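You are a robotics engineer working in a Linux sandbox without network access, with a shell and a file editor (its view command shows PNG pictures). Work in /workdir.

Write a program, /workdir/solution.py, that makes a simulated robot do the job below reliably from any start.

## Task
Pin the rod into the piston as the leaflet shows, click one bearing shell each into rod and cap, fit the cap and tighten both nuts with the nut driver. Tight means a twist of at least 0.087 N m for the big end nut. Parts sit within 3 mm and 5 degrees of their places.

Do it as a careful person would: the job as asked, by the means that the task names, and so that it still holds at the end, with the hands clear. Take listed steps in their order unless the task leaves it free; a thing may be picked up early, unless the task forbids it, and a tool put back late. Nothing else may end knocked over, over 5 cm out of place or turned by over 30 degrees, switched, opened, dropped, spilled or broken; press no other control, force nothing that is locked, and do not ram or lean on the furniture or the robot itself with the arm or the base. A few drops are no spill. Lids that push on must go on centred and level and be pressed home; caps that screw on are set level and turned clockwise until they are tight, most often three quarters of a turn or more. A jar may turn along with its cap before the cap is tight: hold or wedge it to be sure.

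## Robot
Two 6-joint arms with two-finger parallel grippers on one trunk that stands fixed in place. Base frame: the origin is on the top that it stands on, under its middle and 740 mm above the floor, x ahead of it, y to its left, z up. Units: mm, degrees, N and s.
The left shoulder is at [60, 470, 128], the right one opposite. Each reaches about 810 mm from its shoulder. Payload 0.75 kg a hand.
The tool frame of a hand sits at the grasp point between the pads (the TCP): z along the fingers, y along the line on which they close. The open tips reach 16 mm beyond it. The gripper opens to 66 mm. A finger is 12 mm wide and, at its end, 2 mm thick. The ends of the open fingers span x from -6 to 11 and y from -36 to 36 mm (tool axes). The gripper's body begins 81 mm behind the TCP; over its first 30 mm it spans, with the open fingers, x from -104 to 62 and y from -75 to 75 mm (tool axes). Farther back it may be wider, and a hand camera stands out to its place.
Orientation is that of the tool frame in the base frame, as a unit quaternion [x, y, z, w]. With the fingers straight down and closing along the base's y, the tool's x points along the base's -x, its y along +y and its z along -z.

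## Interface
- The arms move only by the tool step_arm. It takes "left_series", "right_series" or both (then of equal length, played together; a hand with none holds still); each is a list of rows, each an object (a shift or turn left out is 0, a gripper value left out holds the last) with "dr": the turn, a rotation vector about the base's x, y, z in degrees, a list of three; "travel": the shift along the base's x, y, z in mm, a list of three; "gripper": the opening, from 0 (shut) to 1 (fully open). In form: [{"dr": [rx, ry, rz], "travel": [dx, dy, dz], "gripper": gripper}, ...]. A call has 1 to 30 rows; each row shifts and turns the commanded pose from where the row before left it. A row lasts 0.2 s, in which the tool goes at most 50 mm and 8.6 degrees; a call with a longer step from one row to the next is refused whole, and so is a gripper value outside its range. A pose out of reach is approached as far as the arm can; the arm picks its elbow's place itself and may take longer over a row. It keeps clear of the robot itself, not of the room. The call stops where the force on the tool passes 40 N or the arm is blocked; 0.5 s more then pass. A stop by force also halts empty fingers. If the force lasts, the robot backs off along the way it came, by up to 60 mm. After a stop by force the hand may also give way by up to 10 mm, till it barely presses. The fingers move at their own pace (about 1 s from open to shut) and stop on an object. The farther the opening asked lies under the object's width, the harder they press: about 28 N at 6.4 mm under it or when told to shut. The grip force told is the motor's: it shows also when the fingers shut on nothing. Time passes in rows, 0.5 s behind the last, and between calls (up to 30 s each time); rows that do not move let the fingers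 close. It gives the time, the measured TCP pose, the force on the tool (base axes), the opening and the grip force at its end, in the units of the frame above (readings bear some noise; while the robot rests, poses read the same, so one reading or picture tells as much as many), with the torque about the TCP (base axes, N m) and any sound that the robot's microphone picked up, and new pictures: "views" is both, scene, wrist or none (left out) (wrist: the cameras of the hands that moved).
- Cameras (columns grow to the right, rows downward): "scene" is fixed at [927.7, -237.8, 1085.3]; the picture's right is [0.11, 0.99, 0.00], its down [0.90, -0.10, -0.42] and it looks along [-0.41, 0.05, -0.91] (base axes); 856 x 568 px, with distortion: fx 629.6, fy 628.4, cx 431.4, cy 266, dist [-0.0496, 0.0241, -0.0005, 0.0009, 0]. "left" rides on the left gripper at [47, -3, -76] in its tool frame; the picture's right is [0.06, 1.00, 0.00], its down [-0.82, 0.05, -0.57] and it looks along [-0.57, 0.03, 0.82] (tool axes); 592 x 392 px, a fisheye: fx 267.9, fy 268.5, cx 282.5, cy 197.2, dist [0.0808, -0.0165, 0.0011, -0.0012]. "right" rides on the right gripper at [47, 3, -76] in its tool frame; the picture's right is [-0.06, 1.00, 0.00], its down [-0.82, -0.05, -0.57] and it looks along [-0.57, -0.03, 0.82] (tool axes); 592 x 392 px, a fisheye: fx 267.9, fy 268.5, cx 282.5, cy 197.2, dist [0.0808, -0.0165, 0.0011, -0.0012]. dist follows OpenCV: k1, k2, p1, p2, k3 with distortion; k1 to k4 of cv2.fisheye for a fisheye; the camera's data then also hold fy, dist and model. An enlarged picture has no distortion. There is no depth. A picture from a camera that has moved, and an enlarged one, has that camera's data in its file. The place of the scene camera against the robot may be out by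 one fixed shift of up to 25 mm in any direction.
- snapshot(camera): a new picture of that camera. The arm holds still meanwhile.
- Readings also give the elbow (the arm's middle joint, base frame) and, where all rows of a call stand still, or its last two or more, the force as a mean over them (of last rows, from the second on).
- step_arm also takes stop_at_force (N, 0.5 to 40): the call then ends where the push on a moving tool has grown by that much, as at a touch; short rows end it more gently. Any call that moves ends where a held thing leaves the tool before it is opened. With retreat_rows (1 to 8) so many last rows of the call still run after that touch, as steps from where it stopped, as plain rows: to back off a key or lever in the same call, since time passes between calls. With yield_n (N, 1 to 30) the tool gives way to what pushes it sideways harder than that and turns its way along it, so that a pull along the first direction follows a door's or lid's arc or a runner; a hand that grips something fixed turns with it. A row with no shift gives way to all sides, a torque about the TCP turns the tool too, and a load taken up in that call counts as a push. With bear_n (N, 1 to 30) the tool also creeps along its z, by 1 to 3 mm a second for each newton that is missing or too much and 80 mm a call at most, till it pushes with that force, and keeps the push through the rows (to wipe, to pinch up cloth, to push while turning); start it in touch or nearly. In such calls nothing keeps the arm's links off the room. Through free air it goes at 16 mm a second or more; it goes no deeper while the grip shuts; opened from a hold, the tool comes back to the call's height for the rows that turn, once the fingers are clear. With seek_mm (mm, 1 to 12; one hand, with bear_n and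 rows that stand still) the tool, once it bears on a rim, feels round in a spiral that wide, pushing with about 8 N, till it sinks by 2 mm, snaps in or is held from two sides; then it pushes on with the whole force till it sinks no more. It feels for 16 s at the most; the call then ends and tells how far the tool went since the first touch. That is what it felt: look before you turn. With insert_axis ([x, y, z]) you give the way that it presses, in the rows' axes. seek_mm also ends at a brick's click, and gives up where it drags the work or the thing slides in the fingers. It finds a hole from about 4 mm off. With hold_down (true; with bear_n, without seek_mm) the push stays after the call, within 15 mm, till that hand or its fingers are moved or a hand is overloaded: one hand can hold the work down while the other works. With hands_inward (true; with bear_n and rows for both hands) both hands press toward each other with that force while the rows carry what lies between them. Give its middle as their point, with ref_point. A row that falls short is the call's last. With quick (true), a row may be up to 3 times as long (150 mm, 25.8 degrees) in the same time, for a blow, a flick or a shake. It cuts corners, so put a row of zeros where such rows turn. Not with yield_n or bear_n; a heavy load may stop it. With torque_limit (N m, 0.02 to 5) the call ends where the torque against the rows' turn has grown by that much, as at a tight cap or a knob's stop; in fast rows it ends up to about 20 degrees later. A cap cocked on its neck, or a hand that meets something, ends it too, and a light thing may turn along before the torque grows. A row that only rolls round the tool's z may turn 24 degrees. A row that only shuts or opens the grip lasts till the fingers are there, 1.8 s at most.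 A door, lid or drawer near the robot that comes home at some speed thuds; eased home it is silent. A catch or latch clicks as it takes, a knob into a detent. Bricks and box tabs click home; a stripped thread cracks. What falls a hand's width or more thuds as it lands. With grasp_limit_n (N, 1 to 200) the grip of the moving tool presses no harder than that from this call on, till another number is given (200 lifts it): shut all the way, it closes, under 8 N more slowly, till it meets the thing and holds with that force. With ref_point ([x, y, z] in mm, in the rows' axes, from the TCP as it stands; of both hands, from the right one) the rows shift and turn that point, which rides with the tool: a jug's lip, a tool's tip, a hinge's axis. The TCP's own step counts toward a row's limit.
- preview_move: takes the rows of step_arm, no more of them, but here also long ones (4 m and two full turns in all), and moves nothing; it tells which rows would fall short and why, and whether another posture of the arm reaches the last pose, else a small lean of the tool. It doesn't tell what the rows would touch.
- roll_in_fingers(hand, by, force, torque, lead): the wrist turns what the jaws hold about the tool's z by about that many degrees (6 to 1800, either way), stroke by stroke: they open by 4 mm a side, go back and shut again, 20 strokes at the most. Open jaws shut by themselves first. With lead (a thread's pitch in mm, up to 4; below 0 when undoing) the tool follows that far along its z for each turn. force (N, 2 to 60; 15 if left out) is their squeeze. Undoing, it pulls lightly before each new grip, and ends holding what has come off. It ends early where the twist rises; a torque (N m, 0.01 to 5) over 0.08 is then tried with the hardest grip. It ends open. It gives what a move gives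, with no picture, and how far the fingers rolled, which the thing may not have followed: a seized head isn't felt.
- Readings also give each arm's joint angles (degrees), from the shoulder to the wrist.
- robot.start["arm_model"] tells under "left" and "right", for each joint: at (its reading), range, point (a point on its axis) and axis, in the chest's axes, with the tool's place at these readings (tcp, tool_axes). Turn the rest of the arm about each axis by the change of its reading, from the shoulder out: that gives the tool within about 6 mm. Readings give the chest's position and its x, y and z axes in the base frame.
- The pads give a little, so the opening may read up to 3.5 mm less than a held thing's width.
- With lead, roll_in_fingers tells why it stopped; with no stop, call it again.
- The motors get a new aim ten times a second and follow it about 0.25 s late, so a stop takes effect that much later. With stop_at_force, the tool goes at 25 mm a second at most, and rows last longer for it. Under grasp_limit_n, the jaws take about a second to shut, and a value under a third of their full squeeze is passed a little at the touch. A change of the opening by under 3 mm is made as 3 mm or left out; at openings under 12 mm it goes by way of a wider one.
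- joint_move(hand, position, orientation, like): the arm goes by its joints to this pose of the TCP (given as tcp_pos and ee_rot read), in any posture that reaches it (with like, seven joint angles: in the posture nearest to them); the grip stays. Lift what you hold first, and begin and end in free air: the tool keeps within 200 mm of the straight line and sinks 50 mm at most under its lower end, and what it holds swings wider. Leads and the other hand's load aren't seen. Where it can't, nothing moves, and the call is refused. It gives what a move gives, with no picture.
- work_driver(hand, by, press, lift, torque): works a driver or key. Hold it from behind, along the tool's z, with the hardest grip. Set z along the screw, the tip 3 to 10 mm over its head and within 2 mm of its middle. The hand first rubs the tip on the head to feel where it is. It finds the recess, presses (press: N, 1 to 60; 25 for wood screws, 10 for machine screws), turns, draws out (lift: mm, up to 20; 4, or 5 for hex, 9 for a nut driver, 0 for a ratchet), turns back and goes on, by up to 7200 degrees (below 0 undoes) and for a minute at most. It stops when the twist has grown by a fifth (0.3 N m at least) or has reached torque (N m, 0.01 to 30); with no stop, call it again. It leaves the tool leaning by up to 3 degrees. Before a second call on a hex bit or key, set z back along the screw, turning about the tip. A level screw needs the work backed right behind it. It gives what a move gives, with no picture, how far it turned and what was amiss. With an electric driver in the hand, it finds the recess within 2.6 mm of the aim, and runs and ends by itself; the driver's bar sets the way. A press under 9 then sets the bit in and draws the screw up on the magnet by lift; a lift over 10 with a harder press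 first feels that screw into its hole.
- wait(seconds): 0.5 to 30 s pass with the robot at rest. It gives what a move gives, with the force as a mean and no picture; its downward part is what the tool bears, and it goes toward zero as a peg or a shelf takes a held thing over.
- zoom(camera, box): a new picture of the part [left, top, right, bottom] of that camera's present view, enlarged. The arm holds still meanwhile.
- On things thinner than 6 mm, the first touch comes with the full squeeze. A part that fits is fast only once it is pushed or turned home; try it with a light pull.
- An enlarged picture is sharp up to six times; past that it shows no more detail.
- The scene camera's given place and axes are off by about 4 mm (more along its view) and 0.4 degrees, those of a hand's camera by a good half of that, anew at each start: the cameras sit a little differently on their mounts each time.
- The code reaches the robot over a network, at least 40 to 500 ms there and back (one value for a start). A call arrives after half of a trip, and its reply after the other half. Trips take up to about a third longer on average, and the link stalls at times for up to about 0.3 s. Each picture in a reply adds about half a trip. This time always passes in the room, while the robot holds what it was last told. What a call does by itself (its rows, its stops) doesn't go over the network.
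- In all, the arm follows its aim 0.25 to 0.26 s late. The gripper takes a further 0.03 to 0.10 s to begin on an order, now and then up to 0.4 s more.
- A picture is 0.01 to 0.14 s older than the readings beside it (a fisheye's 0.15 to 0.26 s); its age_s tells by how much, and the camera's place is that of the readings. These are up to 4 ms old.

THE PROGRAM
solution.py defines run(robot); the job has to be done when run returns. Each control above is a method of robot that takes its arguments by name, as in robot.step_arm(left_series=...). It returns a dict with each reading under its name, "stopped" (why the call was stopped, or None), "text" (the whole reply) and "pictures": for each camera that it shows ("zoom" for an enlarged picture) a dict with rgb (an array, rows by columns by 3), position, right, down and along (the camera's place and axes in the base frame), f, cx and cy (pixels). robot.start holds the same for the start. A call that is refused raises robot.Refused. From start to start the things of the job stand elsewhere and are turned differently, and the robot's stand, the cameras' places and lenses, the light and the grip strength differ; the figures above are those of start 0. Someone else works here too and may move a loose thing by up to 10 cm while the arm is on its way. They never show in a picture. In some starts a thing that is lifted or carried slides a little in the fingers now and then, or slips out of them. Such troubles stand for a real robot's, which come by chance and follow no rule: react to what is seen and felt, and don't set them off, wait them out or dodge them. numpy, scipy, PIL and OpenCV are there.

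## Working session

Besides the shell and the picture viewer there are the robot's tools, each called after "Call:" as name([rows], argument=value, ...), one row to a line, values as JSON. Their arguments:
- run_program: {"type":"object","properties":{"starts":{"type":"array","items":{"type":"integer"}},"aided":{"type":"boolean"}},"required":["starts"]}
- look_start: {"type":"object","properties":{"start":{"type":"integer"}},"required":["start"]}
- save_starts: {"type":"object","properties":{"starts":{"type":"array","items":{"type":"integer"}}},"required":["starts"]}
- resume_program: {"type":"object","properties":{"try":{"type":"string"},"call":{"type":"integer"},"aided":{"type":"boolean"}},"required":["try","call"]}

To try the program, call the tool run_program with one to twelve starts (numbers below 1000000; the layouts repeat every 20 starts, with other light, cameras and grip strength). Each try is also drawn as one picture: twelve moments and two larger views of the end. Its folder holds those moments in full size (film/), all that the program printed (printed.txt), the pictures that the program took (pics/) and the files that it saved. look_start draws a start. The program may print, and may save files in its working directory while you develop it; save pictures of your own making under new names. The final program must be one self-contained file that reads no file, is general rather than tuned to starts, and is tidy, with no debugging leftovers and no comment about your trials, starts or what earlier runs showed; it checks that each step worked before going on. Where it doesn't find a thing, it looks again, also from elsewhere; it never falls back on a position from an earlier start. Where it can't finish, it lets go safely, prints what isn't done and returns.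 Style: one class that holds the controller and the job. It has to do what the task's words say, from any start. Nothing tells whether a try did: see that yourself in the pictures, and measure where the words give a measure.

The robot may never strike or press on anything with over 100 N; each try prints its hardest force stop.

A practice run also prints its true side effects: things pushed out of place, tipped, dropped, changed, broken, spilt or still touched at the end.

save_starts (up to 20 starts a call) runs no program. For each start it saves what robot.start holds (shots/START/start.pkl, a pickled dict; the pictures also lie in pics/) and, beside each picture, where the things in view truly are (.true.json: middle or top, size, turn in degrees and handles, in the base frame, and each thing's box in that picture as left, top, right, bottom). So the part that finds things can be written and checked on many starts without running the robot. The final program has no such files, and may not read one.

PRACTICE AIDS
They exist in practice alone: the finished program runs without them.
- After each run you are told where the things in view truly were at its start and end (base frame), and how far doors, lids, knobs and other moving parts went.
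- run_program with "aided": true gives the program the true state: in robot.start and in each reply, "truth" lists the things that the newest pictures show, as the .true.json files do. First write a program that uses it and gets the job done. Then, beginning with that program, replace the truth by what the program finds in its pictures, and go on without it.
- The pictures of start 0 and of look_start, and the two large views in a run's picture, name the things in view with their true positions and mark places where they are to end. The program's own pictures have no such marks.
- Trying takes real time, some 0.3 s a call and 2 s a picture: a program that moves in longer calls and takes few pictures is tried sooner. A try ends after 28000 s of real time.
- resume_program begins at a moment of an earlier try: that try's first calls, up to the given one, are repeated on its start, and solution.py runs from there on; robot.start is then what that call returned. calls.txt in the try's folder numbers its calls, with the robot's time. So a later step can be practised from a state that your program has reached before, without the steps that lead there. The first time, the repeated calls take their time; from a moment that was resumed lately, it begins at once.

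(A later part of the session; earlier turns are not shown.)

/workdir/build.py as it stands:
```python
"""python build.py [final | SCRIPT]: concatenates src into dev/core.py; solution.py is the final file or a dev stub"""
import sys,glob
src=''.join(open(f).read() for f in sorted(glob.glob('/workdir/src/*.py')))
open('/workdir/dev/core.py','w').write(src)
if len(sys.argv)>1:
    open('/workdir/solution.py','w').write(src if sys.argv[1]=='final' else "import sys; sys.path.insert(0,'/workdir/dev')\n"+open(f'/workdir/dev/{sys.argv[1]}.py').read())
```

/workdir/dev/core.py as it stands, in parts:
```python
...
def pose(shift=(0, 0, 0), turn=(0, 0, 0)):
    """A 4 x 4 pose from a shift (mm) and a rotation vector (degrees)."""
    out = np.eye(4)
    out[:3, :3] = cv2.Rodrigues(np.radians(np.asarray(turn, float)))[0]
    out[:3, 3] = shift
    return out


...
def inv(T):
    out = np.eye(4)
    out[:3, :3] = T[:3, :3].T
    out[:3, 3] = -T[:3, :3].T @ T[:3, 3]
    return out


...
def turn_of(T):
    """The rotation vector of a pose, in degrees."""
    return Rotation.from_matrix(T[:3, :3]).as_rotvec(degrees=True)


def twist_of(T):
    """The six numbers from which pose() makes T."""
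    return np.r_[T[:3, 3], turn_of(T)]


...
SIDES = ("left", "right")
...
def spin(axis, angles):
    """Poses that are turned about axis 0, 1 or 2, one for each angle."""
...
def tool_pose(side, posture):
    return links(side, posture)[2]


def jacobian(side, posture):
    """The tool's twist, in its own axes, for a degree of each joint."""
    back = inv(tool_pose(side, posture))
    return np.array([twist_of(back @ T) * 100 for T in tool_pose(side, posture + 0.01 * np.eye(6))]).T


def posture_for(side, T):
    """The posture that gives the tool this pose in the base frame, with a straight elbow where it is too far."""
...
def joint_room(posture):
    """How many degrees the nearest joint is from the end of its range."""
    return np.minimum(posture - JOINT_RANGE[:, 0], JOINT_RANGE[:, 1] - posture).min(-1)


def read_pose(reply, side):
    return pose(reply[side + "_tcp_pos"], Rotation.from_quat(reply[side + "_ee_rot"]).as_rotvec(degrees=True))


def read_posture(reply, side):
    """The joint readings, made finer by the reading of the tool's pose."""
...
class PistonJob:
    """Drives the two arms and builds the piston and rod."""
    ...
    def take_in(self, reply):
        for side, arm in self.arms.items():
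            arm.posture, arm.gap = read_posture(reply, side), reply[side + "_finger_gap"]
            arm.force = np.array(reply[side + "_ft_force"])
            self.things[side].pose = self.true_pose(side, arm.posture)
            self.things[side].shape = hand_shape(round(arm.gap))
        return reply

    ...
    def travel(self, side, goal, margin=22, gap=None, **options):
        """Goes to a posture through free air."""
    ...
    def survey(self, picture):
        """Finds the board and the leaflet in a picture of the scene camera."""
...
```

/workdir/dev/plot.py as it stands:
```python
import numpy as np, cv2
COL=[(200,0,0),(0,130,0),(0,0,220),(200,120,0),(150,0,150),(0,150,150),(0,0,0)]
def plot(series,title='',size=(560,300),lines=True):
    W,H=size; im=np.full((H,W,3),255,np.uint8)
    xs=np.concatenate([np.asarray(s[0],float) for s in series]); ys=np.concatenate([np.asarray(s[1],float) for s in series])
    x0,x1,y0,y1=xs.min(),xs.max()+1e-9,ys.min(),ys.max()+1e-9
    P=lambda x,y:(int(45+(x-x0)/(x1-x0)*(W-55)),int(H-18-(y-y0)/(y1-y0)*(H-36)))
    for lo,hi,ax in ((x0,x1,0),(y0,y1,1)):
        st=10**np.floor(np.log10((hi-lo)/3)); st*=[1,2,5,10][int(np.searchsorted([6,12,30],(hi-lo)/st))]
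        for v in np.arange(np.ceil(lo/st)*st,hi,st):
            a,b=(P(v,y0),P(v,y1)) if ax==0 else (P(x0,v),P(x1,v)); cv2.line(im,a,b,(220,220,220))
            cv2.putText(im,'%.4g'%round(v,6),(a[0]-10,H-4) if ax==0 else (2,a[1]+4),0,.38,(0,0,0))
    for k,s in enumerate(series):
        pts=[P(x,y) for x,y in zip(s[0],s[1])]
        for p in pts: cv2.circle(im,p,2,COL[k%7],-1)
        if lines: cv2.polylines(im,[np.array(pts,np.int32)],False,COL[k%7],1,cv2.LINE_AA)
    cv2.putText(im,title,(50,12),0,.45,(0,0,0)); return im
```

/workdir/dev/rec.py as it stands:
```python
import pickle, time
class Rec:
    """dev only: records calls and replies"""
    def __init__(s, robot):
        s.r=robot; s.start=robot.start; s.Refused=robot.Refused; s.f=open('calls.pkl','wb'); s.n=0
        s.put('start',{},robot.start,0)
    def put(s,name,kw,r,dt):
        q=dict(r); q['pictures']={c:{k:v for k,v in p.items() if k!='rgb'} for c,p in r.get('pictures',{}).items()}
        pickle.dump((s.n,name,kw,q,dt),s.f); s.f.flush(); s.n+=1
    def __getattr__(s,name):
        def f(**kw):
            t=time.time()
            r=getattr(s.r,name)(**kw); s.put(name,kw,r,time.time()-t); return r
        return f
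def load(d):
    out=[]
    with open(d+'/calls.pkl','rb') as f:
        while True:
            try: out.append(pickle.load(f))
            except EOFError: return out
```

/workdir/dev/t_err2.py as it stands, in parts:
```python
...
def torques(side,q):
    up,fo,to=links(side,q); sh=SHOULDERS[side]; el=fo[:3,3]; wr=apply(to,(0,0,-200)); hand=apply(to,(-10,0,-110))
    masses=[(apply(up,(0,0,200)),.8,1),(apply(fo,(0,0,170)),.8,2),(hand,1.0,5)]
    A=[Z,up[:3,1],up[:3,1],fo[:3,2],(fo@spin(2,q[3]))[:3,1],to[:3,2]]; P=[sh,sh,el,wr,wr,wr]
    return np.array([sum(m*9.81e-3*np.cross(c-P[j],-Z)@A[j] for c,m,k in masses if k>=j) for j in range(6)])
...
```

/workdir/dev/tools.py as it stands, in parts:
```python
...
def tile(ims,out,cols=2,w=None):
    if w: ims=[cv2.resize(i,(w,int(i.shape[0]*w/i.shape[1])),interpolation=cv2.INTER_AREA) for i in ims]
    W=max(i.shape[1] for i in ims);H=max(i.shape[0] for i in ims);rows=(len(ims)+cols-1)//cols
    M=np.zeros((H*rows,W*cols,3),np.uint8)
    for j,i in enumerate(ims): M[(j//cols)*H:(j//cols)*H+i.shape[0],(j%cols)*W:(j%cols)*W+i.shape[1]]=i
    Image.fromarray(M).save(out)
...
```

```bash
cd /workdir/dev && cat > t_ctl.py <<'E'
from t_err2 import *
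for s in (0,5,13):
    log,_,_=pickle.load(open(f'/workdir/runs/010_start{s}/log.pkl','rb'))
    for side in SIDES:
        L=[l for l in log if l[0]==side]; prev=None; R=[]
        for l in L:
            if prev is not None: R.append((l[1],l[2]-prev,l[3]-l[2],l[4]-l[3],torques(side,l[3])))
            prev=l[3]
        for kind in ('go','nudge'):
            A=np.array([r[1:] for r in R if r[0]==kind])
            print(s,side,kind,'err along dir',(A[:,1]*np.sign(A[:,0])).mean(0),'sd',(A[:,1]*np.sign(A[:,0])).std(0),'bias',A[:,2].mean(0),A[:,2].std(0))
        if s==0 and side=='left':
            for r in R: print('   ',r[0][:2],r[1],r[2],r[3],r[4][1:5])
E
python t_ctl.py; cat ../runs/010_start0/calls.txt | head -16
```

```text
0 left go err along dir [-0.02 -0.08  0.32 -0.27  0.46  0.36] sd [0.25 0.45 0.74 0.98 0.97 0.94] bias [-0.16 -0.7   0.1   0.13 -0.6  -0.17] [0.26 0.36 0.65 1.1  1.   1.06]
0 left nudge err along dir [ 0.09 -0.19  0.25  0.11  0.22  0.13] sd [0.12 0.23 0.24 0.2  0.35 0.34] bias [-0.12 -0.99  0.17 -0.94 -0.57  0.78] [0.23 0.33 0.77 0.5  0.75 0.63]
    go [ -7.92   5.23  -7.69  30.89  -3.65 -35.05] [-0.02  0.12  0.01  0.15  0.21 -0.22] [-0.23 -0.58 -0.25  1.93 -0.3  -1.87] [7.78 5.   0.08 0.74]
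    go [ -6.33   9.65 -20.36  19.03  20.04  10.71] [ 0.26  0.06 -0.68  0.06  0.73  0.04] [-0.49 -0.65  0.44  1.87 -1.04 -1.92] [ 8.75  4.94 -0.06  0.67]
    go [ -9.8    8.81  -5.85  20.06  13.35 -20.12] [-0.18 -0.21  0.11  0.69 -0.55 -0.59] [-0.31 -0.43  0.32  1.18 -0.49 -1.34] [ 9.41  4.77 -0.36  0.44]
    go [  1.27  -2.5    0.85   9.61  -4.23 -53.58] [-0.09  0.43  1.38  0.96 -1.35 -1.24] [-0.23 -0.87 -1.04  0.23  0.84 -0.11] [ 9.24  4.79 -0.52  0.41]
    go [  0.25  -2.94   7.83  -7.23   2.93 -37.44] [-0.26  0.1  -0.53  0.7   1.06 -0.42] [ 0.03 -0.97 -0.51 -0.48 -0.22  0.31] [ 8.8   4.62 -0.5   0.29]
    nu [ 0.05  0.3   0.08 -0.61 -1.46 -0.04] [-0.08 -0.27 -0.15  0.01 -0.09  0.07] [ 0.12 -0.71 -0.35 -0.49 -0.14  0.24] [ 8.83  4.65 -0.48  0.31]
    nu [ 0.19 -0.1   0.73  0.59  1.44  0.66] [ 0.05  0.04  0.34  0.13 -0.1   0.08] [ 0.06 -0.76 -0.67 -0.62 -0.05  0.17] [ 8.79  4.61 -0.5   0.28]
    nu [-0.12 -0.22 -0.95 -0.72 -0.6   0.36] [-0.02 -0.03  0.15 -0.03 -0.62 -0.07] [ 0.08 -0.73 -0.84 -0.59  0.58  0.23] [ 8.8   4.65 -0.48  0.31]
    nu [-0.59  0.63 -0.02 -0.14  0.16 -0.97] [-0.1  -0.32 -0.59 -0.25  0.79 -0.05] [ 0.17 -0.4  -0.25 -0.33 -0.21  0.28] [ 8.82  4.64 -0.48  0.3 ]
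    nu [ 0.63 -0.93  0.73 -0.12 -0.45  0.63] [ 0.14  0.57  0.51  0.02 -0.73  0.16] [ 0.03 -0.98 -0.75 -0.34  0.52  0.11] [ 8.79  4.64 -0.48  0.31]
    go [ -0.32  -8.51  23.22  45.72 -31.25  31.28] [ 0.1  -0.4  -0.2  -0.89 -0.71  1.13] [-0.07 -0.59 -0.53  0.55  1.22 -1.03] [ 8.05  4.82 -0.38  0.07]
    go [  3.38  -2.84  13.06  -0.24 -10.45 -13.23] [-0.   -0.49  0.05 -1.08  0.6   0.71] [-0.07 -0.1  -0.57  1.65  0.61 -1.76] [ 7.41  4.53 -0.25  0.08]
    go [ 22.94   0.39 -11.76 -83.6   45.12 -60.56] [-0.48  0.5  -0.94  2.85  1.76 -3.03] [ 0.42 -0.59  0.37 -1.2  -1.15  1.28] [7.13 4.16 0.04 0.05]
    go [ 14.88   4.93 -14.78   2.41   1.62  91.99] [ 0.35 -0.49  1.07 -1.06 -1.23  1.18] [ 0.07 -0.1  -0.71 -0.14  0.09  0.1 ] [ 8.02  4.57 -0.    0.32]
    go [-18.25   9.28 -11.48  -3.83  14.27  89.67] [ 0.36  0.82 -1.36 -1.05  1.5   0.54] [-0.3  -0.93  0.67  0.91 -1.42 -0.45] [8.86 4.41 0.21 0.14]
    go [ 15.69   1.37 -16.04   3.75   9.73 -18.03] [ 0.32  0.14 -0.03  0.06 -0.41 -0.06] [-0.62 -1.06  0.68  0.85 -0.99 -0.39] [9.03 4.44 0.13 0.24]
    go [ -1.59  13.49  14.22 -65.95 -16.48  77.15] [-0.29 -0.2   0.36  1.09  0.18 -1.24] [-0.32 -0.85  0.31 -0.24 -1.17  0.84] [ 9.91  4.24  0.8  -0.19]
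    go [ -5.02 -26.37  31.88 -16.49 -24.22  29.07] [-0.04  0.55 -0.48  1.03 -0.14 -0.37] [-0.29 -1.39  0.79 -1.27 -1.03  1.21] [ 7.78  4.43  0.66 -0.25]
    nu [ 0.42 -1.28  1.05 -0.87 -0.14  0.5 ] [ 0.12  0.08  0.12 -0.26  0.2   0.52] [-0.4  -1.48  0.68 -1.02 -1.23  0.7 ] [ 7.66  4.44  0.66 -0.26]
    nu [-0.75  0.52 -0.91  0.13  0.66 -0.96] [-0.26 -0.5  -0.21  0.6  -0.01 -0.87] [-0.14 -0.98  0.88 -1.6  -1.22  1.55] [ 7.69  4.46  0.67 -0.24]
    nu [ 0.64  0.25 -0.32 -0.58 -0.65  1.58] [ 0.29  0.26 -0.37  0.01 -0.07 -0.26] [-0.43 -1.24  1.25 -1.61 -1.15  1.81] [ 7.76  4.48  0.67 -0.24]
    nu [ 0.11 -0.29  1.39  0.33  0.22 -0.53] [-0.1   0.18  0.44 -0.17  0.27  0.31] [-0.33 -1.42  0.8  -1.43 -1.43  1.49] [ 7.69  4.42  0.66 -0.26]
    nu [ 0.43  0.68 -1.2  -0.47  0.45  0.11] [ 0.06 -0.26 -0.19 -0.02 -0.09  0.31] [-0.39 -1.17  1.   -1.42 -1.34  1.18] [ 7.76  4.45  0.67 -0.26]
    go [-10.15   0.9   26.73 -58.19  -9.2   15.01] [-0.07 -0.95  1.38 -0.34 -1.38  0.39] [-0.33 -0.22 -0.38 -1.09  0.05  0.8 ] [ 6.86  3.56  0.19 -0.82]
    go [-2.57 -1.97 -1.41 -3.78 -5.94  2.05] [-0.03  0.21 -0.13  0.22  0.34 -0.25] [-0.29 -0.43 -0.24 -1.3  -0.28  1.06] [ 6.87  3.76  0.16 -0.82]
    go [  1.13  -2.63 -28.58 144.47  28.85  23.35] [-0.33  0.61 -1.47 -0.17  2.36  0.56] [ 0.04 -1.05  1.22 -1.13 -2.64  0.5 ] [7.07 4.17 0.1  0.04]
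    go [ -0.91  -6.78   4.51  31.92  -3.68 -29.34] [-0.29  0.12  0.14 -1.03 -0.35  0.65] [ 0.33 -1.17  1.09 -0.1  -2.29 -0.15] [ 6.48  4.33 -0.28  0.12]
0 right go err along dir [-0.05 -0.16  0.06 -0.48  0.18  0.36] sd [0.27 0.41 0.69 1.73 0.71 1.72] bias [-0.16 -0.61 -0.16  0.38 -0.27 -0.53] [0.25 0.51 0.73 1.32 0.83 1.24]
0 right nudge err along dir [ 0.02 -0.2   0.14  0.19  0.47  0.17] sd [0.12 0.24 0.28 0.2  0.14 0.36] bias [-0.25 -0.41 -0.58  0.31  0.23 -0.46] [0.13 0.6  0.39 0.82 0.52 0.49]
5 left go err along dir [-0.1   0.19  0.41 -0.8   0.51  0.87] sd [0.33 0.61 0.63 2.12 0.9  2.  ] bias [-0.23 -0.5   0.21 -0.39 -0.53  0.41] [0.25 0.54 0.79 2.07 1.1  2.08]
5 left nudge err along dir [ 0.03 -0.07  0.    0.16  0.18 -0.05] sd [0.09 0.12 0.16 0.42 0.26 0.41] bias [-0.26 -0.38 -0.09 -0.74 -0.37  0.75] [0.18 0.21 0.5  1.83 0.64 1.7 ]
5 right go err along dir [-0.06  0.15  0.06  0.19  0.26  0.29] sd [0.56 0.56 0.46 1.56 0.75 1.44] bias [-0.21 -0.55  0.05 -0.61 -0.52  0.53] [0.46 0.61 0.64 1.78 0.83 1.55]
5 right nudge err along dir [ 0.1  -0.05 -0.01  0.18  0.19  0.27] sd [0.11 0.26 0.25 0.15 0.29 0.16] bias [-0.43 -0.91  0.22  0.84 -1.01 -0.42] [0.11 0.35 0.17 0.29 0.46 0.29]
13 left go err along dir [ 0.05 -0.07  0.38 -0.06  0.01 -0.02] sd [0.26 0.76 1.12 1.14 1.43 1.11] bias [-0.23 -0.77  0.52  0.07 -1.14 -0.1 ] [0.22 0.64 1.19 1.39 1.22 1.47]
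13 left nudge err along dir [ 0.06 -0.19  0.02  0.01  0.34  0.19] sd [0.07 0.09 0.19 0.39 0.21 0.54] bias [-0.28 -1.14  1.15 -0.53 -2.09  0.3 ] [0.29 0.69 1.14 2.25 0.81 2.46]
13 right go err along dir [ 0.04 -0.12 -0.11 -0.46  0.02  0.4 ] sd [0.23 0.44 0.71 1.18 0.81 1.22] bias [-0.01 -0.76  0.3   0.4  -0.74 -0.53] [0.24 0.63 0.94 0.94 1.18 1.01]
13 right nudge err along dir [ 0.03 -0.13  0.14 -0.06  0.41  0.12] sd [0.06 0.22 0.16 0.08 0.19 0.25] bias [ 0.02 -0.73  0.15  0.28 -0.53 -0.63] [0.39 0.6  0.85 1.09 1.14 0.99]
1 4.8 s step_arm
2 10.3 s step_arm
3 14.4 s step_arm
4 17.2 s step_arm
5 20.3 s step_arm
6 22.9 s step_arm
7 26.5 s step_arm
8 29.4 s step_arm
9 29.9 s zoom
10 31.8 s step_arm
11 33.9 s step_arm
12 35.9 s step_arm
13 37.9 s step_arm
14 40.0 s step_arm
15 44.5 s step_arm
16 47.3 s step_arm
```

```bash
cd /workdir/dev && cat > t_ctl2.py <<'E'
from t_err2 import *
def cmds(d,side):
    C=load(d); cmd=read_pose(C[0][3],side); out=[]; prev=read_posture(C[0][3],side)
    for n,name,kw,r,dt in C:
        if side+'_series' not in kw: continue
        for row in kw[side+'_series']:
            cmd=pose(cmd[:3,3]+row.get('travel',[0,0,0]),turn_of(pose(turn=row.get('dr',[0,0,0]))@cmd))
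        q=read_posture(r,side); out.append((cmd,q,q-prev,len(kw[side+'_series']),np.array(kw[side+'_series'][-1]['travel']))); prev=q
    return out,read_pose(C[0][3],side)
if __name__=='__main__':
  for s in (0,5,13):
    for side in SIDES:
        D,T0=cmds(f'/workdir/runs/010_start{s}',side); D=[d for d in D if d[3]<30 and joint_room(d[1])>0]
        tq=np.array([torques(side,d[1]) for d in D]); sg=np.array([np.sign(d[2]) for d in D])
        def res(x):
            qc=np.array([posture_for(side,pose(d[0][:3,3]+x[:3],turn_of(pose(turn=x[3:6])@d[0]))) for d in D])
            return np.array([d[1] for d in D])-qc-x[6:12]*tq-x[12:18]*sg
        x=least_squares(lambda x:np.r_[(res(x)/[.1,.2,.2,.3,.3,.3]).ravel(),x[6:12]/.5],np.zeros(18),loss='soft_l1').x
        R=res(x); print(s,side,'off',x[:6],'start turn',turn_of(pose(turn=x[3:6])@T0@spin(1,180)),'sag',x[6:12],'dir',x[12:18],'\n     rms',R.std(0),'mean',R.mean(0))
        if s==0 and side=='left':
            for d,r in zip(D,R): print('   ',d[2].round(1),r,twist_of(inv(tool_pose(side,d[1]-r))@tool_pose(side,d[1])))
E
python t_ctl2.py
```

```text
0 left off [-1.2   1.79  5.35  0.29 -0.41 -0.74] start turn [ 0.87  0.16 -0.97] sag [ 0.    0.18 -0.02 -0.16 -0.46  0.1 ] dir [ 0.04 -0.21  0.24  0.03  0.28 -0.14] 
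     rms [0.21 0.34 0.49 0.74 0.61 0.73] mean [ 0.04  0.03 -0.01 -0.3   0.27 -0.41]
    [ 25.6 -25.1   7.7  -0.4   6.9  50.1] [ 0.48 -0.61  0.29 -0.8  -0.09 -0.4 ] [ 2.13 -0.54 -1.69  0.71 -0.42 -0.72]
    [ -6.7  29.5   0.6 -42.7 -67.3  35.1] [ 0.02 -0.17  0.56 -2.24 -0.54  1.8 ] [-0.74 -2.12 -0.03  0.69 -0.8  -0.22]
    [ -7.9   5.4  -7.7  31.   -3.4 -35.3] [ 0.05 -0.06  0.81 -1.19  0.14  0.18] [ 6.38 -0.46  1.56  0.43  0.87 -0.95]
    [ -6.1   9.7 -21.   19.1  20.8  10.8] [ 0.41 -0.14 -0.02 -1.53  0.64  0.8 ] [ 1.84  0.19 -1.04  0.97  0.37 -0.49]
    [-10.    8.6  -5.7  20.8  12.8 -20.7] [ 0.37 -0.18 -0.54 -1.36  0.5   0.31] [-0.6   1.81 -2.38  0.89  0.2  -0.9 ]
    [  1.2  -2.1   2.2  10.6  -5.6 -54.8] [ 0.14 -0.11  0.28 -0.32 -0.08 -0.96] [ 0.93  1.2   0.78 -0.01  0.31 -1.13]
    [ -0.   -2.8   7.3  -6.5   4.  -37.9] [ 0.02  0.03 -0.12  0.33  0.14 -1.34] [-1.45 -0.21 -0.14 -0.01 -0.33 -1.25]
    [-0.   0.  -0.1 -0.6 -1.5  0. ] [-0.07  0.17  0.21  0.36  0.62 -1.01] [ 0.43  3.68  2.01 -0.86 -0.38 -0.61]
    [ 0.2 -0.1  1.1  0.7  1.3  0.7] [-0.09 -0.18  0.03  0.38 -0.03 -0.9 ] [-1.04 -0.94 -1.69  0.26 -0.29 -0.71]
    [-0.1 -0.2 -0.8 -0.8 -1.2  0.3] [-0.02 -0.23  0.71  0.46 -0.1  -1.  ] [-0.31  2.6   0.79 -0.24 -0.32 -0.54]
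    [-0.7  0.3 -0.6 -0.4  1.  -1. ] [-0.11 -0.13  0.11  0.18  0.12 -1.3 ] [ 0.15  0.23 -1.07 -0.02 -0.12 -1.14]
    [ 0.8 -0.4  1.2 -0.1 -1.2  0.8] [-0.06  0.03  0.15  0.21 -0.06 -0.88] [ 0.49  0.53  0.59 -0.04 -0.13 -0.64]
    [ -0.2  -8.9  23.   44.8 -32.   32.4] [-0.08 -0.16 -0.06 -0.32 -0.29 -0.08] [-1.85 -1.28 -1.2   0.38 -0.18 -0.43]
    [  3.4  -3.3  13.1  -1.3  -9.8 -12.5] [-0.18 -0.51  0.05 -0.64  0.16 -0.37] [-2.8  -0.83 -3.15  0.08 -0.21 -1.03]
    [ 15.2   4.4 -13.7   1.4   0.4  93.2] [-0.24 -0.49  1.06  0.   -0.61 -0.83] [ 3.3   1.05  0.9   0.05  0.03 -0.65]
    [-17.9  10.1 -12.8  -4.9  15.8  90.2] [ 0.39  0.19 -0.32 -1.25  0.66 -0.01] [ 0.05 -1.13 -0.55  1.24 -0.38 -0.55]
    [ 16.    1.5 -16.1   3.8   9.3 -18.1] [ 0.51  0.12 -0.1  -1.09  0.34 -0.58] [ 1.04  0.7   0.21  1.05 -0.05 -1.06]
    [ -1.9  13.3  14.6 -64.9 -16.3  75.9] [ 0.23 -0.3   0.09 -0.33  0.47 -0.32] [-2.9  -0.82 -3.01  0.15 -0.44 -0.3 ]
    [ -5.1 -25.8  31.4 -15.5 -24.4  28.7] [ 0.02  0.24 -0.4   0.06  0.35 -0.19] [-0.69  0.47  0.66  0.23 -0.23 -0.04]
    [ 0.5 -1.2  1.2 -1.1  0.1  1. ] [ 0.04  0.34 -0.27 -0.21 -0.03  0.35] [ 1.13  1.34  0.96 -0.12 -0.07  0.15]
    [-1.   0.  -1.1  0.7  0.7 -1.8] [-0.13  0.26  0.02  0.32 -0.02 -0.79] [ 2.61 -1.81  1.67  0.35  0.31 -0.76]
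    [ 0.9  0.5 -0.7 -0.6 -0.7  1.3] [ 0.07  0.5  -0.36  0.38  0.47 -0.77] [ 2.53 -0.71  1.31  0.55  0.06 -0.65]
    [ 0.  -0.1  1.8  0.2  0.5 -0.2] [-0.03  0.29 -0.41  0.13  0.18 -0.74] [-0.03  0.44  1.15  0.19 -0.09 -0.55]
    [ 0.5  0.4 -1.4 -0.5  0.4  0.4] [ 0.03  0.44 -0.11  0.2   0.1  -0.15] [ 3.62 -0.56  1.29  0.27  0.24 -0.28]
    [-10.2  -0.   28.1 -58.5 -10.6  15.4] [-0.1  -0.25  0.05 -0.89  0.12  0.41] [-3.13 -0.26 -0.42 -0.23 -0.61 -0.16]
    [-2.6 -1.8 -1.5 -3.6 -5.6  1.8] [-0.12 -0.05  0.39 -0.88  0.47  0.36] [ 0.51 -0.49 -0.92 -0.07 -0.33 -0.42]
    [  0.7  -0.7 -16.8  78.2  16.6  11.1] [-0.12  0.89 -0.13  0.75 -0.17 -1.68] [ 4.74 -5.75  4.44  1.03  0.31 -1.73]
    [  0.1  -1.3 -13.2  66.1  14.6  12.8] [-0.05  0.29 -0.87  0.73  1.75 -0.92] [-1.25 -1.83 -1.81  0.88 -1.01 -0.51]
    [ -1.2  -6.7   4.7  30.9  -4.  -28.7] [-0.31  0.65 -1.48 -0.16  2.51 -0.88] [-0.64  0.01 -2.24  1.06 -1.24 -0.98]
0 right off [-1.    0.01  5.11 -0.07 -0.47 -0.46] start turn [ 0.97  0.78 -0.68] sag [ 0.    0.16  0.08 -0.37 -0.46  0.02] dir [-0.03 -0.08 -0.05 -0.02  0.01  0.05] 
     rms [0.2  0.34 0.59 1.05 0.67 1.02] mean [-0.02  0.04 -0.09 -0.09  0.13 -0.  ]
5 left off [-0.42  2.59  8.89  0.07 -0.59 -0.48] start turn [ 0.77 -0.02 -0.82] sag [-0.    0.19  0.08  0.13 -1.26  0.22] dir [-0.05 -0.1   0.08 -0.32  0.1   0.02] 
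     rms [0.25 0.39 0.55 1.08 0.61 0.97] mean [-0.02  0.01 -0.11  0.05  0.08 -0.87]
5 right off [-1.46  0.14  3.04 -0.39 -0.22 -0.35] start turn [ 0.76  0.93 -0.58] sag [ 0.    0.14  0.04 -0.64 -0.21 -0.07] dir [ 0.06 -0.02  0.02  0.17  0.1   0.2 ] 
     rms [0.3  0.3  0.3  0.81 0.51 0.75] mean [-0.1  -0.01 -0.01  0.26  0.1  -0.3 ]
13 left off [ 0.14 -1.15  9.48 -0.7  -0.21 -0.64] start turn [-0.01  0.36 -0.87] sag [ 0.    0.16  0.16  0.75 -0.39  0.19] dir [ 0.08 -0.15  0.   -0.14  0.08  0.07] 
     rms [0.25 0.56 1.21 0.93 1.37 1.  ] mean [ 0.06  0.03 -0.48 -0.01  0.83  0.01]
13 right off [-2.76 -1.21  5.15  0.23  0.7   0.09] start turn [-0.46  1.27  0.44] sag [-0.    0.16  0.02 -0.05 -1.34  0.4 ] dir [-0.08 -0.21 -0.16  0.2  -0.14  0.04] 
     rms [0.31 0.57 0.75 0.91 1.14 0.76] mean [ 0.11 -0.04 -0.09 -0.36 -0.14  0.1 ]
```

```bash
cd /workdir/dev && sed -n 22,60p ../runs/008_start0/solution.py; cat > t_ctl3.py <<'E'
from t_err2 import *
from plot import plot
def series(d,side):
    C=load(d); cmd=read_pose(C[0][3],side); out=[]
    for n,name,kw,r,dt in C:
        if 'left_tcp_pos' not in r: continue
        for row in kw.get(side+'_series',[]):
            cmd=pose(cmd[:3,3]+row.get('travel',[0,0,0]),turn_of(pose(turn=row.get('dr',[0,0,0]))@cmd))
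        q=read_posture(r,side); R=tool_pose(side,q)[:3,:3]; Jm=jacobian(side,q)
        w=np.r_[R.T@r[side+'_ft_force']*180/np.pi/1000,R.T@r[side+'_moment']]
        out.append(np.r_[r['t'],q,posture_for(side,cmd),Jm.T@w,twist_of(inv(cmd)@tool_pose(side,q))])
    return np.array(out)
if __name__=='__main__':
    ims=[]
    S=[series('/workdir/runs/006_start0','left')[2:],series('/workdir/runs/007_start0','left')[2:],series('/workdir/runs/008_start0','left')[2:]]
    for j in range(6):
        for A in S:
            u=A[:,7+j]-A[:,1+j]; k=np.polyfit(u,A[:,13+j],1)[0]
            ims.append(plot([(A[:,0],u-u.mean()),(A[:,0],(A[:,13+j]-A[:,13+j].mean())/k)],f'joint {j} k={k:.3f} Nm/deg',(640,250)))
    tile(ims,'/workdir/pics/m.png',3)
E
python t_ctl3.py; python - <<'E'
import sys; sys.path.insert(0,'/workdir/dev')
from rec import load
C=load('/workdir/runs/007_start0'); print(C[5][3]['text'])
E
```

```text
    to(tp((480,230,170),20,-30),tp((560,-300,170),25,0)); q0={h:qc[h].copy() for h in H}
    for size,n in ((0.04,20),(0.1,10),(0.3,1),(0.3,5),(0.6,1),(0.6,3),(1.5,1)):
        robot.step_arm(left_series=[{'travel':[0,-12,0]}],right_series=[{'travel':[0,-12,0]}])
        robot.step_arm(left_series=[{'travel':[0,4,0]}],right_series=[{'travel':[0,4,0]}])
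        for k in range(10): robot.step_arm(left_series=[{'travel':[0,size,0]}]*n,right_series=[{'travel':[0,size,0]}]*n)
t: 9.5
left_tcp_pos: [478.8, 231.3, 171.4]
left_ee_rot: [0.255, 0.951, -0.05, 0.165]
left_ft_force: [-1.1, 0.4, 2.8]
left_mean force: [-0.02, -0.45, 3.48]
left_moment: [0.18, 0.17, 0.0]
left_finger_gap: 66.0
left_gripper_force: 0.0
left_joint angles: [29.3, 11.6, 0.0, 88.1, 1.0, 60.5, -1.1]
left_elbow: [163.0, 412.2, 410.0]
right_tcp_pos: [558.0, -302.0, 172.7]
right_ee_rot: [0.001, 0.976, -0.006, 0.216]
right_ft_force: [-1.3, -0.2, 3.1]
right_mean force: [-0.26, -0.22, 2.25]
right_moment: [-0.06, 0.15, -0.03]
right_finger_gap: 66.0
right_gripper_force: 0.1
right_joint angles: [22.4, 18.3, 0.0, 79.4, -11.5, 59.9, 26.2]
right_elbow: [198.9, -413.0, 394.0]
left joints allow a turn about the tool's z of: [170.0, -170.0]
right joints allow a turn about the tool's z of: [140.0, -200.0]
chest position: [-0.2, -0.1, 128.3]
chest axes: [[1.0, 0.0, 0.0], [0.0, 1.0, 0.0], [0.0, 0.0, 1.0]]
```

View /workdir/pics/m.png

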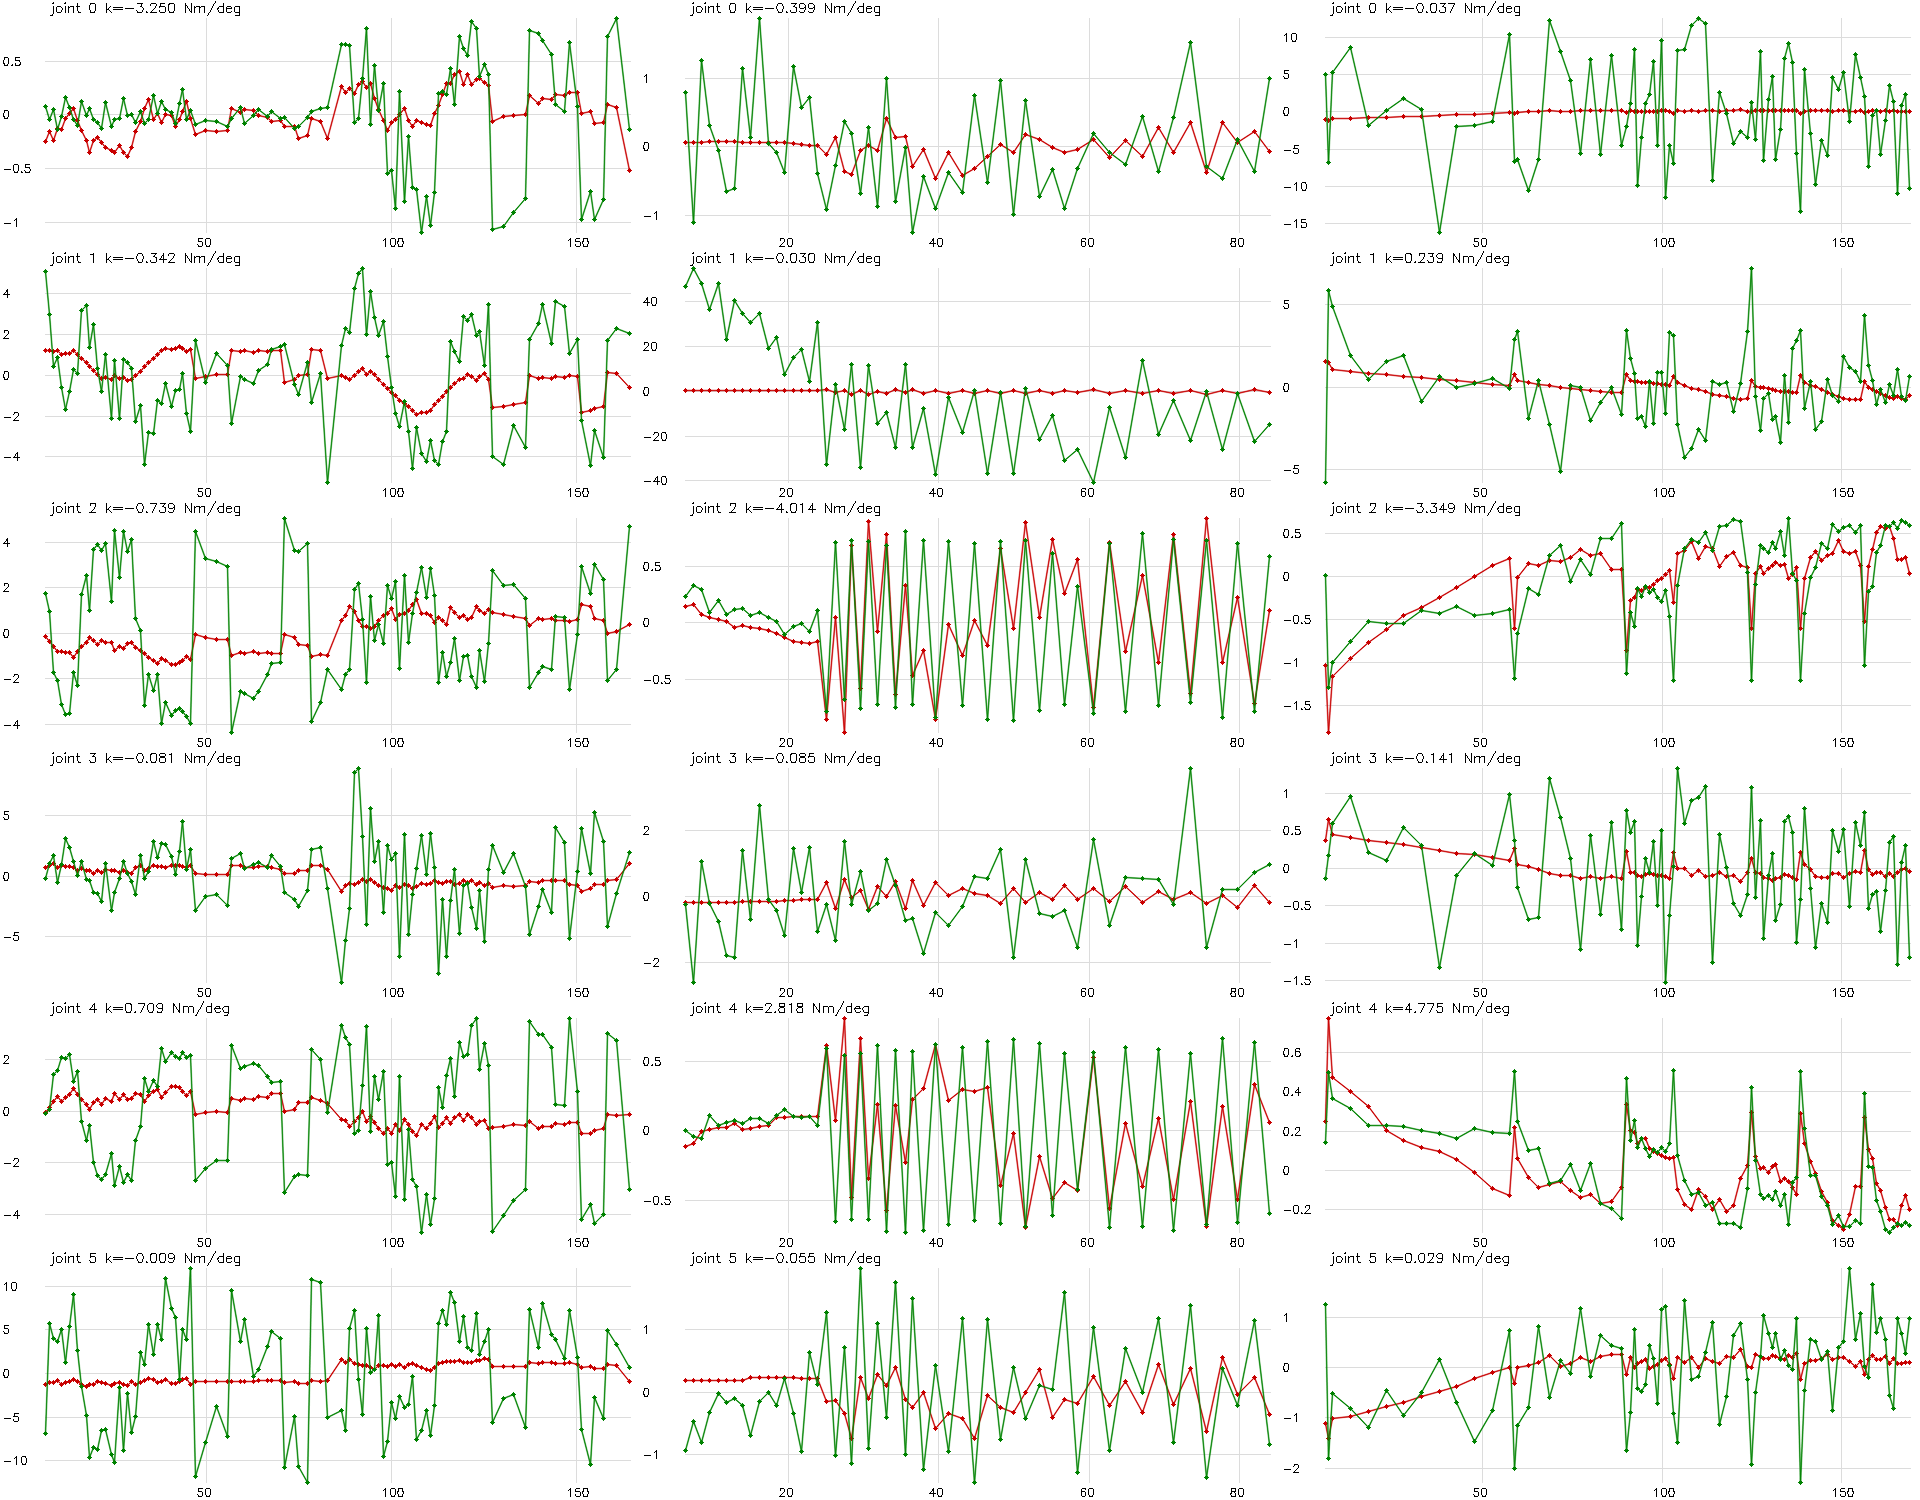

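```bash
cd /workdir && cat > dev/x_creep.py <<'E'
from core import *
from rec import Rec
import pickle
def run(robot):
    robot=Rec(robot); J=PistonJob(robot); J.survey(robot.start['pictures']['scene']); log=[]
    m=np.array([-1,1,1,-1,1,-1])
    for P in ([15,-10,90,10,90,0],[25,35,55,-20,60,30],[10,15,100,60,40,-80]):
        P=np.array(P,float); P[1]-=8
        for side in SIDES: J.travel(side,P*(m if side=='left' else 1),35)
        for s in (1,-1):
            kw={}
            for side,arm in J.arms.items():
                T=tool_pose(side,posture_for(side,arm.command)+s*np.array([1.5,2.5,-2.5,2.5,2.5,2.5]))
                kw[side+'_series']=[{'travel':list((T[:3,3]-arm.command[:3,3])/5),'dr':list(turn_of(T@inv(arm.command))/5)}]*5; arm.command=T
            R=[robot.step_arm(**kw)]
            for n in (1,1,1,1,3,3,8,8,20,20,30,30): R.append(robot.step_arm(left_series=[{}]*n,right_series=[{}]*n))
            J.take_in(R[-1]); log.append([(r['t'],read_posture(r,'left'),read_posture(r,'right')) for r in R])
    pickle.dump(log,open('log.pkl','wb'))
E
python build.py x_creep
```

```text
(no output)
```

Call:
run_program(starts=[2,4])

```text
start 2: the program ran to its end; ended at 238 s after 84 calls; force stops 0; side effects: none; picture: runs/011_start2/film.png
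truly, at the start (base frame, mm): forged piston rod middle [485.0, -130.0, 100.0], turned 90.0 degrees; wrist pin middle [615.0, -120.0, 35.0], turned 90.0 degrees; big end cap middle [485.0, 190.0, 34.0], turned 90.0 degrees; bearing shell middle [615.0, -240.0, 35.0], turned 90.0 degrees; bearing shell middle [515.0, -240.0, 35.0], turned 90.0 degrees; big end nut middle [568.0, 195.0, 20.0], turned 159.0 degrees; big end nut middle [492.0, 128.0, 20.0], turned 19.0 degrees; mailer leaflet middle [233.0, -860.0, 173.0], turned 90.0 degrees; cylinder head leaflet middle [27.0, -860.0, 173.0], turned 90.0 degrees
truly, at the end (base frame, mm): forged piston rod middle [485.0, -130.0, 100.0], turned 90.0 degrees; wrist pin middle [615.0, -120.0, 35.0], turned 90.0 degrees; big end cap middle [485.0, 190.0, 34.0], turned 90.0 degrees; bearing shell middle [615.0, -240.0, 35.0], turned 90.0 degrees; bearing shell middle [515.0, -240.0, 35.0], turned 90.0 degrees; big end nut middle [568.0, 195.0, 20.0], turned 159.0 degrees; big end nut middle [492.0, 128.0, 20.0], turned 19.0 degrees; stubby nut driver middle [575.0, 310.0, 64.0], turned 90.0 degrees; slipper piston middle [555.0, 30.0, 41.0], turned 90.0 degrees; piston parts board middle [535.0, 30.0, 81.0], turned 90.0 degrees; piston leaflet middle [207.0, -28.0, 133.0], turned 87.0 degrees

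start 4: the program ran to its end; ended at 248 s after 84 calls; force stops 0; side effects: none; picture: runs/011_start4/film.png
truly, at the start (base frame, mm): forged piston rod middle [485.0, -130.0, 100.0], turned 90.0 degrees; wrist pin middle [615.0, -120.0, 35.0], turned 90.0 degrees; big end cap middle [485.0, 190.0, 34.0], turned 90.0 degrees; bearing shell middle [615.0, -240.0, 35.0], turned 90.0 degrees; bearing shell middle [515.0, -240.0, 35.0], turned 90.0 degrees; big end nut middle [423.0, 219.0, 20.0], turned -119.0 degrees; big end nut middle [568.0, 191.0, 20.0], turned -89.0 degrees; mailer leaflet middle [233.0, -860.0, 173.0], turned 90.0 degrees; piston leaflet middle [206.0, 124.0, 133.0], turned 101.0 degrees; stubby nut driver middle [575.0, 310.0, 64.0], turned 90.0 degrees; piston parts board middle [535.0, 30.0, 81.0], turned 90.0 degrees; slipper piston middle [555.0, 30.0, 41.0], turned 90.0 degrees
truly, at the end (base frame, mm): forged piston rod middle [485.0, -130.0, 100.0], turned 90.0 degrees; wrist pin middle [615.0, -120.0, 35.0], turned 90.0 degrees; big end cap middle [485.0, 190.0, 34.0], turned 90.0 degrees; bearing shell middle [615.0, -240.0, 35.0], turned 90.0 degrees; bearing shell middle [515.0, -240.0, 35.0], turned 90.0 degrees; big end nut middle [423.0, 219.0, 20.0], turned -119.0 degrees; big end nut middle [568.0, 191.0, 20.0], turned -89.0 degrees; stubby nut driver middle [575.0, 310.0, 64.0], turned 90.0 degrees; slipper piston middle [555.0, 30.0, 41.0], turned 90.0 degrees; piston parts board middle [535.0, 30.0, 81.0], turned 90.0 degrees; piston leaflet middle [206.0, 124.0, 133.0], turned 101.0 degrees
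```

```bash
cd /workdir/dev && cat > t_ctl4.py <<'E'
from t_err2 import *
from plot import plot
ims=[]
LL=[pickle.load(open(f'/workdir/runs/011_start{s}/log.pkl','rb')) for s in (2,4)]
for j in range(6):
  for log in LL:
    cur=[]
    for k in (1,2):
        out=[]
        for L in log:
            t=np.array([l[0] for l in L]); t-=t[0]; q=np.array([l[k][j] for l in L]); cur.append((t,q-q[0]))
        for a,b in zip(cur[-6::2],cur[-5::2]):
            x=least_squares(lambda x:np.r_[x[0]*(1-np.exp(-a[0]/x[2]))+x[3]-a[1],x[1]*(1-np.exp(-b[0]/x[2]))+x[4]-b[1]],[a[1][-1],b[1][-1],12,0,0]).x; out.append('%.2f %.2f tau %.1f'%tuple(x[:3]))
        print(j,SIDES[k-1],' | '.join(out))
    ims.append(plot(cur[:6],f'joint {j}',(480,250)))
tile(ims,'/workdir/pics/m.png',4)
E
python t_ctl4.py
```

```text
0 left 692.06 -1079.91 tau 295015.7 | 0.16 -0.20 tau 35.7 | 0.15 -0.14 tau 13.7
0 right 0.10 -0.14 tau 16.9 | 0.11 -0.08 tau 15.4 | 0.18 0.02 tau 26.7
0 left 1399.22 99.16 tau 428706.3 | 0.14 -0.17 tau 50.2 | 0.15 -0.08 tau 8.1
0 right 0.16 -0.10 tau 9.6 | 0.06 -0.56 tau 154.9 | 0.16 -0.15 tau 14.6
1 left 0.26 -0.47 tau 22.7 | 0.56 -1.23 tau 37.4 | 0.51 -1.07 tau 44.1
1 right 0.32 -0.58 tau 19.9 | 0.57 -1.26 tau 35.6 | 0.37 -0.79 tau 16.2
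1 left 0.27 -0.52 tau 18.3 | 0.56 -1.21 tau 33.4 | 0.39 -0.88 tau 25.4
1 right 0.34 -0.55 tau 26.0 | 0.52 -1.05 tau 27.0 | 0.49 -0.93 tau 40.0
2 left -0.54 0.36 tau 9.0 | -0.39 0.32 tau 15.0 | -0.42 0.37 tau 12.8
2 right -0.45 0.44 tau 7.8 | -0.47 0.35 tau 10.2 | -0.46 0.46 tau 7.8
2 left -0.40 0.54 tau 11.1 | -0.49 0.47 tau 12.4 | -0.56 0.44 tau 8.6
2 right -0.45 0.34 tau 8.3 | -0.47 0.39 tau 8.8 | -0.35 0.08 tau 10.4
3 left 0.04 -0.12 tau 4.3 | 1803.31 -1117.85 tau 697376.6 | 64.32 -369.39 tau 141385.0
3 right 0.10 -0.02 tau 8.2 | 0.33 -0.42 tau 94.6 | 0.24 0.00 tau 42.1
3 left 0.11 -0.16 tau 8.3 | 0.11 -0.05 tau 13.3 | 0.14 -0.15 tau 11.2
3 right -7.93 -49.11 tau 49110.0 | 0.11 -0.05 tau 6.4 | 0.14 -0.23 tau 1.3
4 left 0.21 -0.24 tau 8.3 | 0.12 -0.15 tau 12.1 | 0.19 -0.22 tau 15.5
4 right 0.24 -0.28 tau 25.1 | 0.25 -0.21 tau 10.0 | 0.08 -0.57 tau 2.5
4 left 0.05 -0.27 tau 8.1 | 0.16 -0.23 tau 10.1 | 0.29 -0.19 tau 7.5
4 right 0.23 -0.21 tau 7.2 | 0.18 -0.30 tau 13.7 | 0.30 0.18 tau 67.3
5 left -97.51 -192.05 tau 138265.0 | 1350.48 -181.99 tau 441351.0 | 0.09 -0.15 tau 3.4
5 right -0.01 -0.10 tau 0.5 | 23.06 37.03 tau 197327.5 | 0.13 0.00 tau 4.1
5 left 1543.97 -634.86 tau 493061.7 | 1188.00 -327.49 tau 436239.6 | -0.02 -0.01 tau 5.9
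5 right 0.20 -0.02 tau 0.0 | -0.05 -0.09 tau 52.3 | 129.32 36.81 tau 39871.4/workdir/dev/t_ctl4.py:13: RuntimeWarning: overflow encountered in exp
  x=least_squares(lambda x:np.r_[x[0]*(1-np.exp(-a[0]/x[2]))+x[3]-a[1],x[1]*(1-np.exp(-b[0]/x[2]))+x[4]-b[1]],[a[1][-1],b[1][-1],12,0,0]).x; out.append('%.2f %.2f tau %.1f'%tuple(x[:3]))
```

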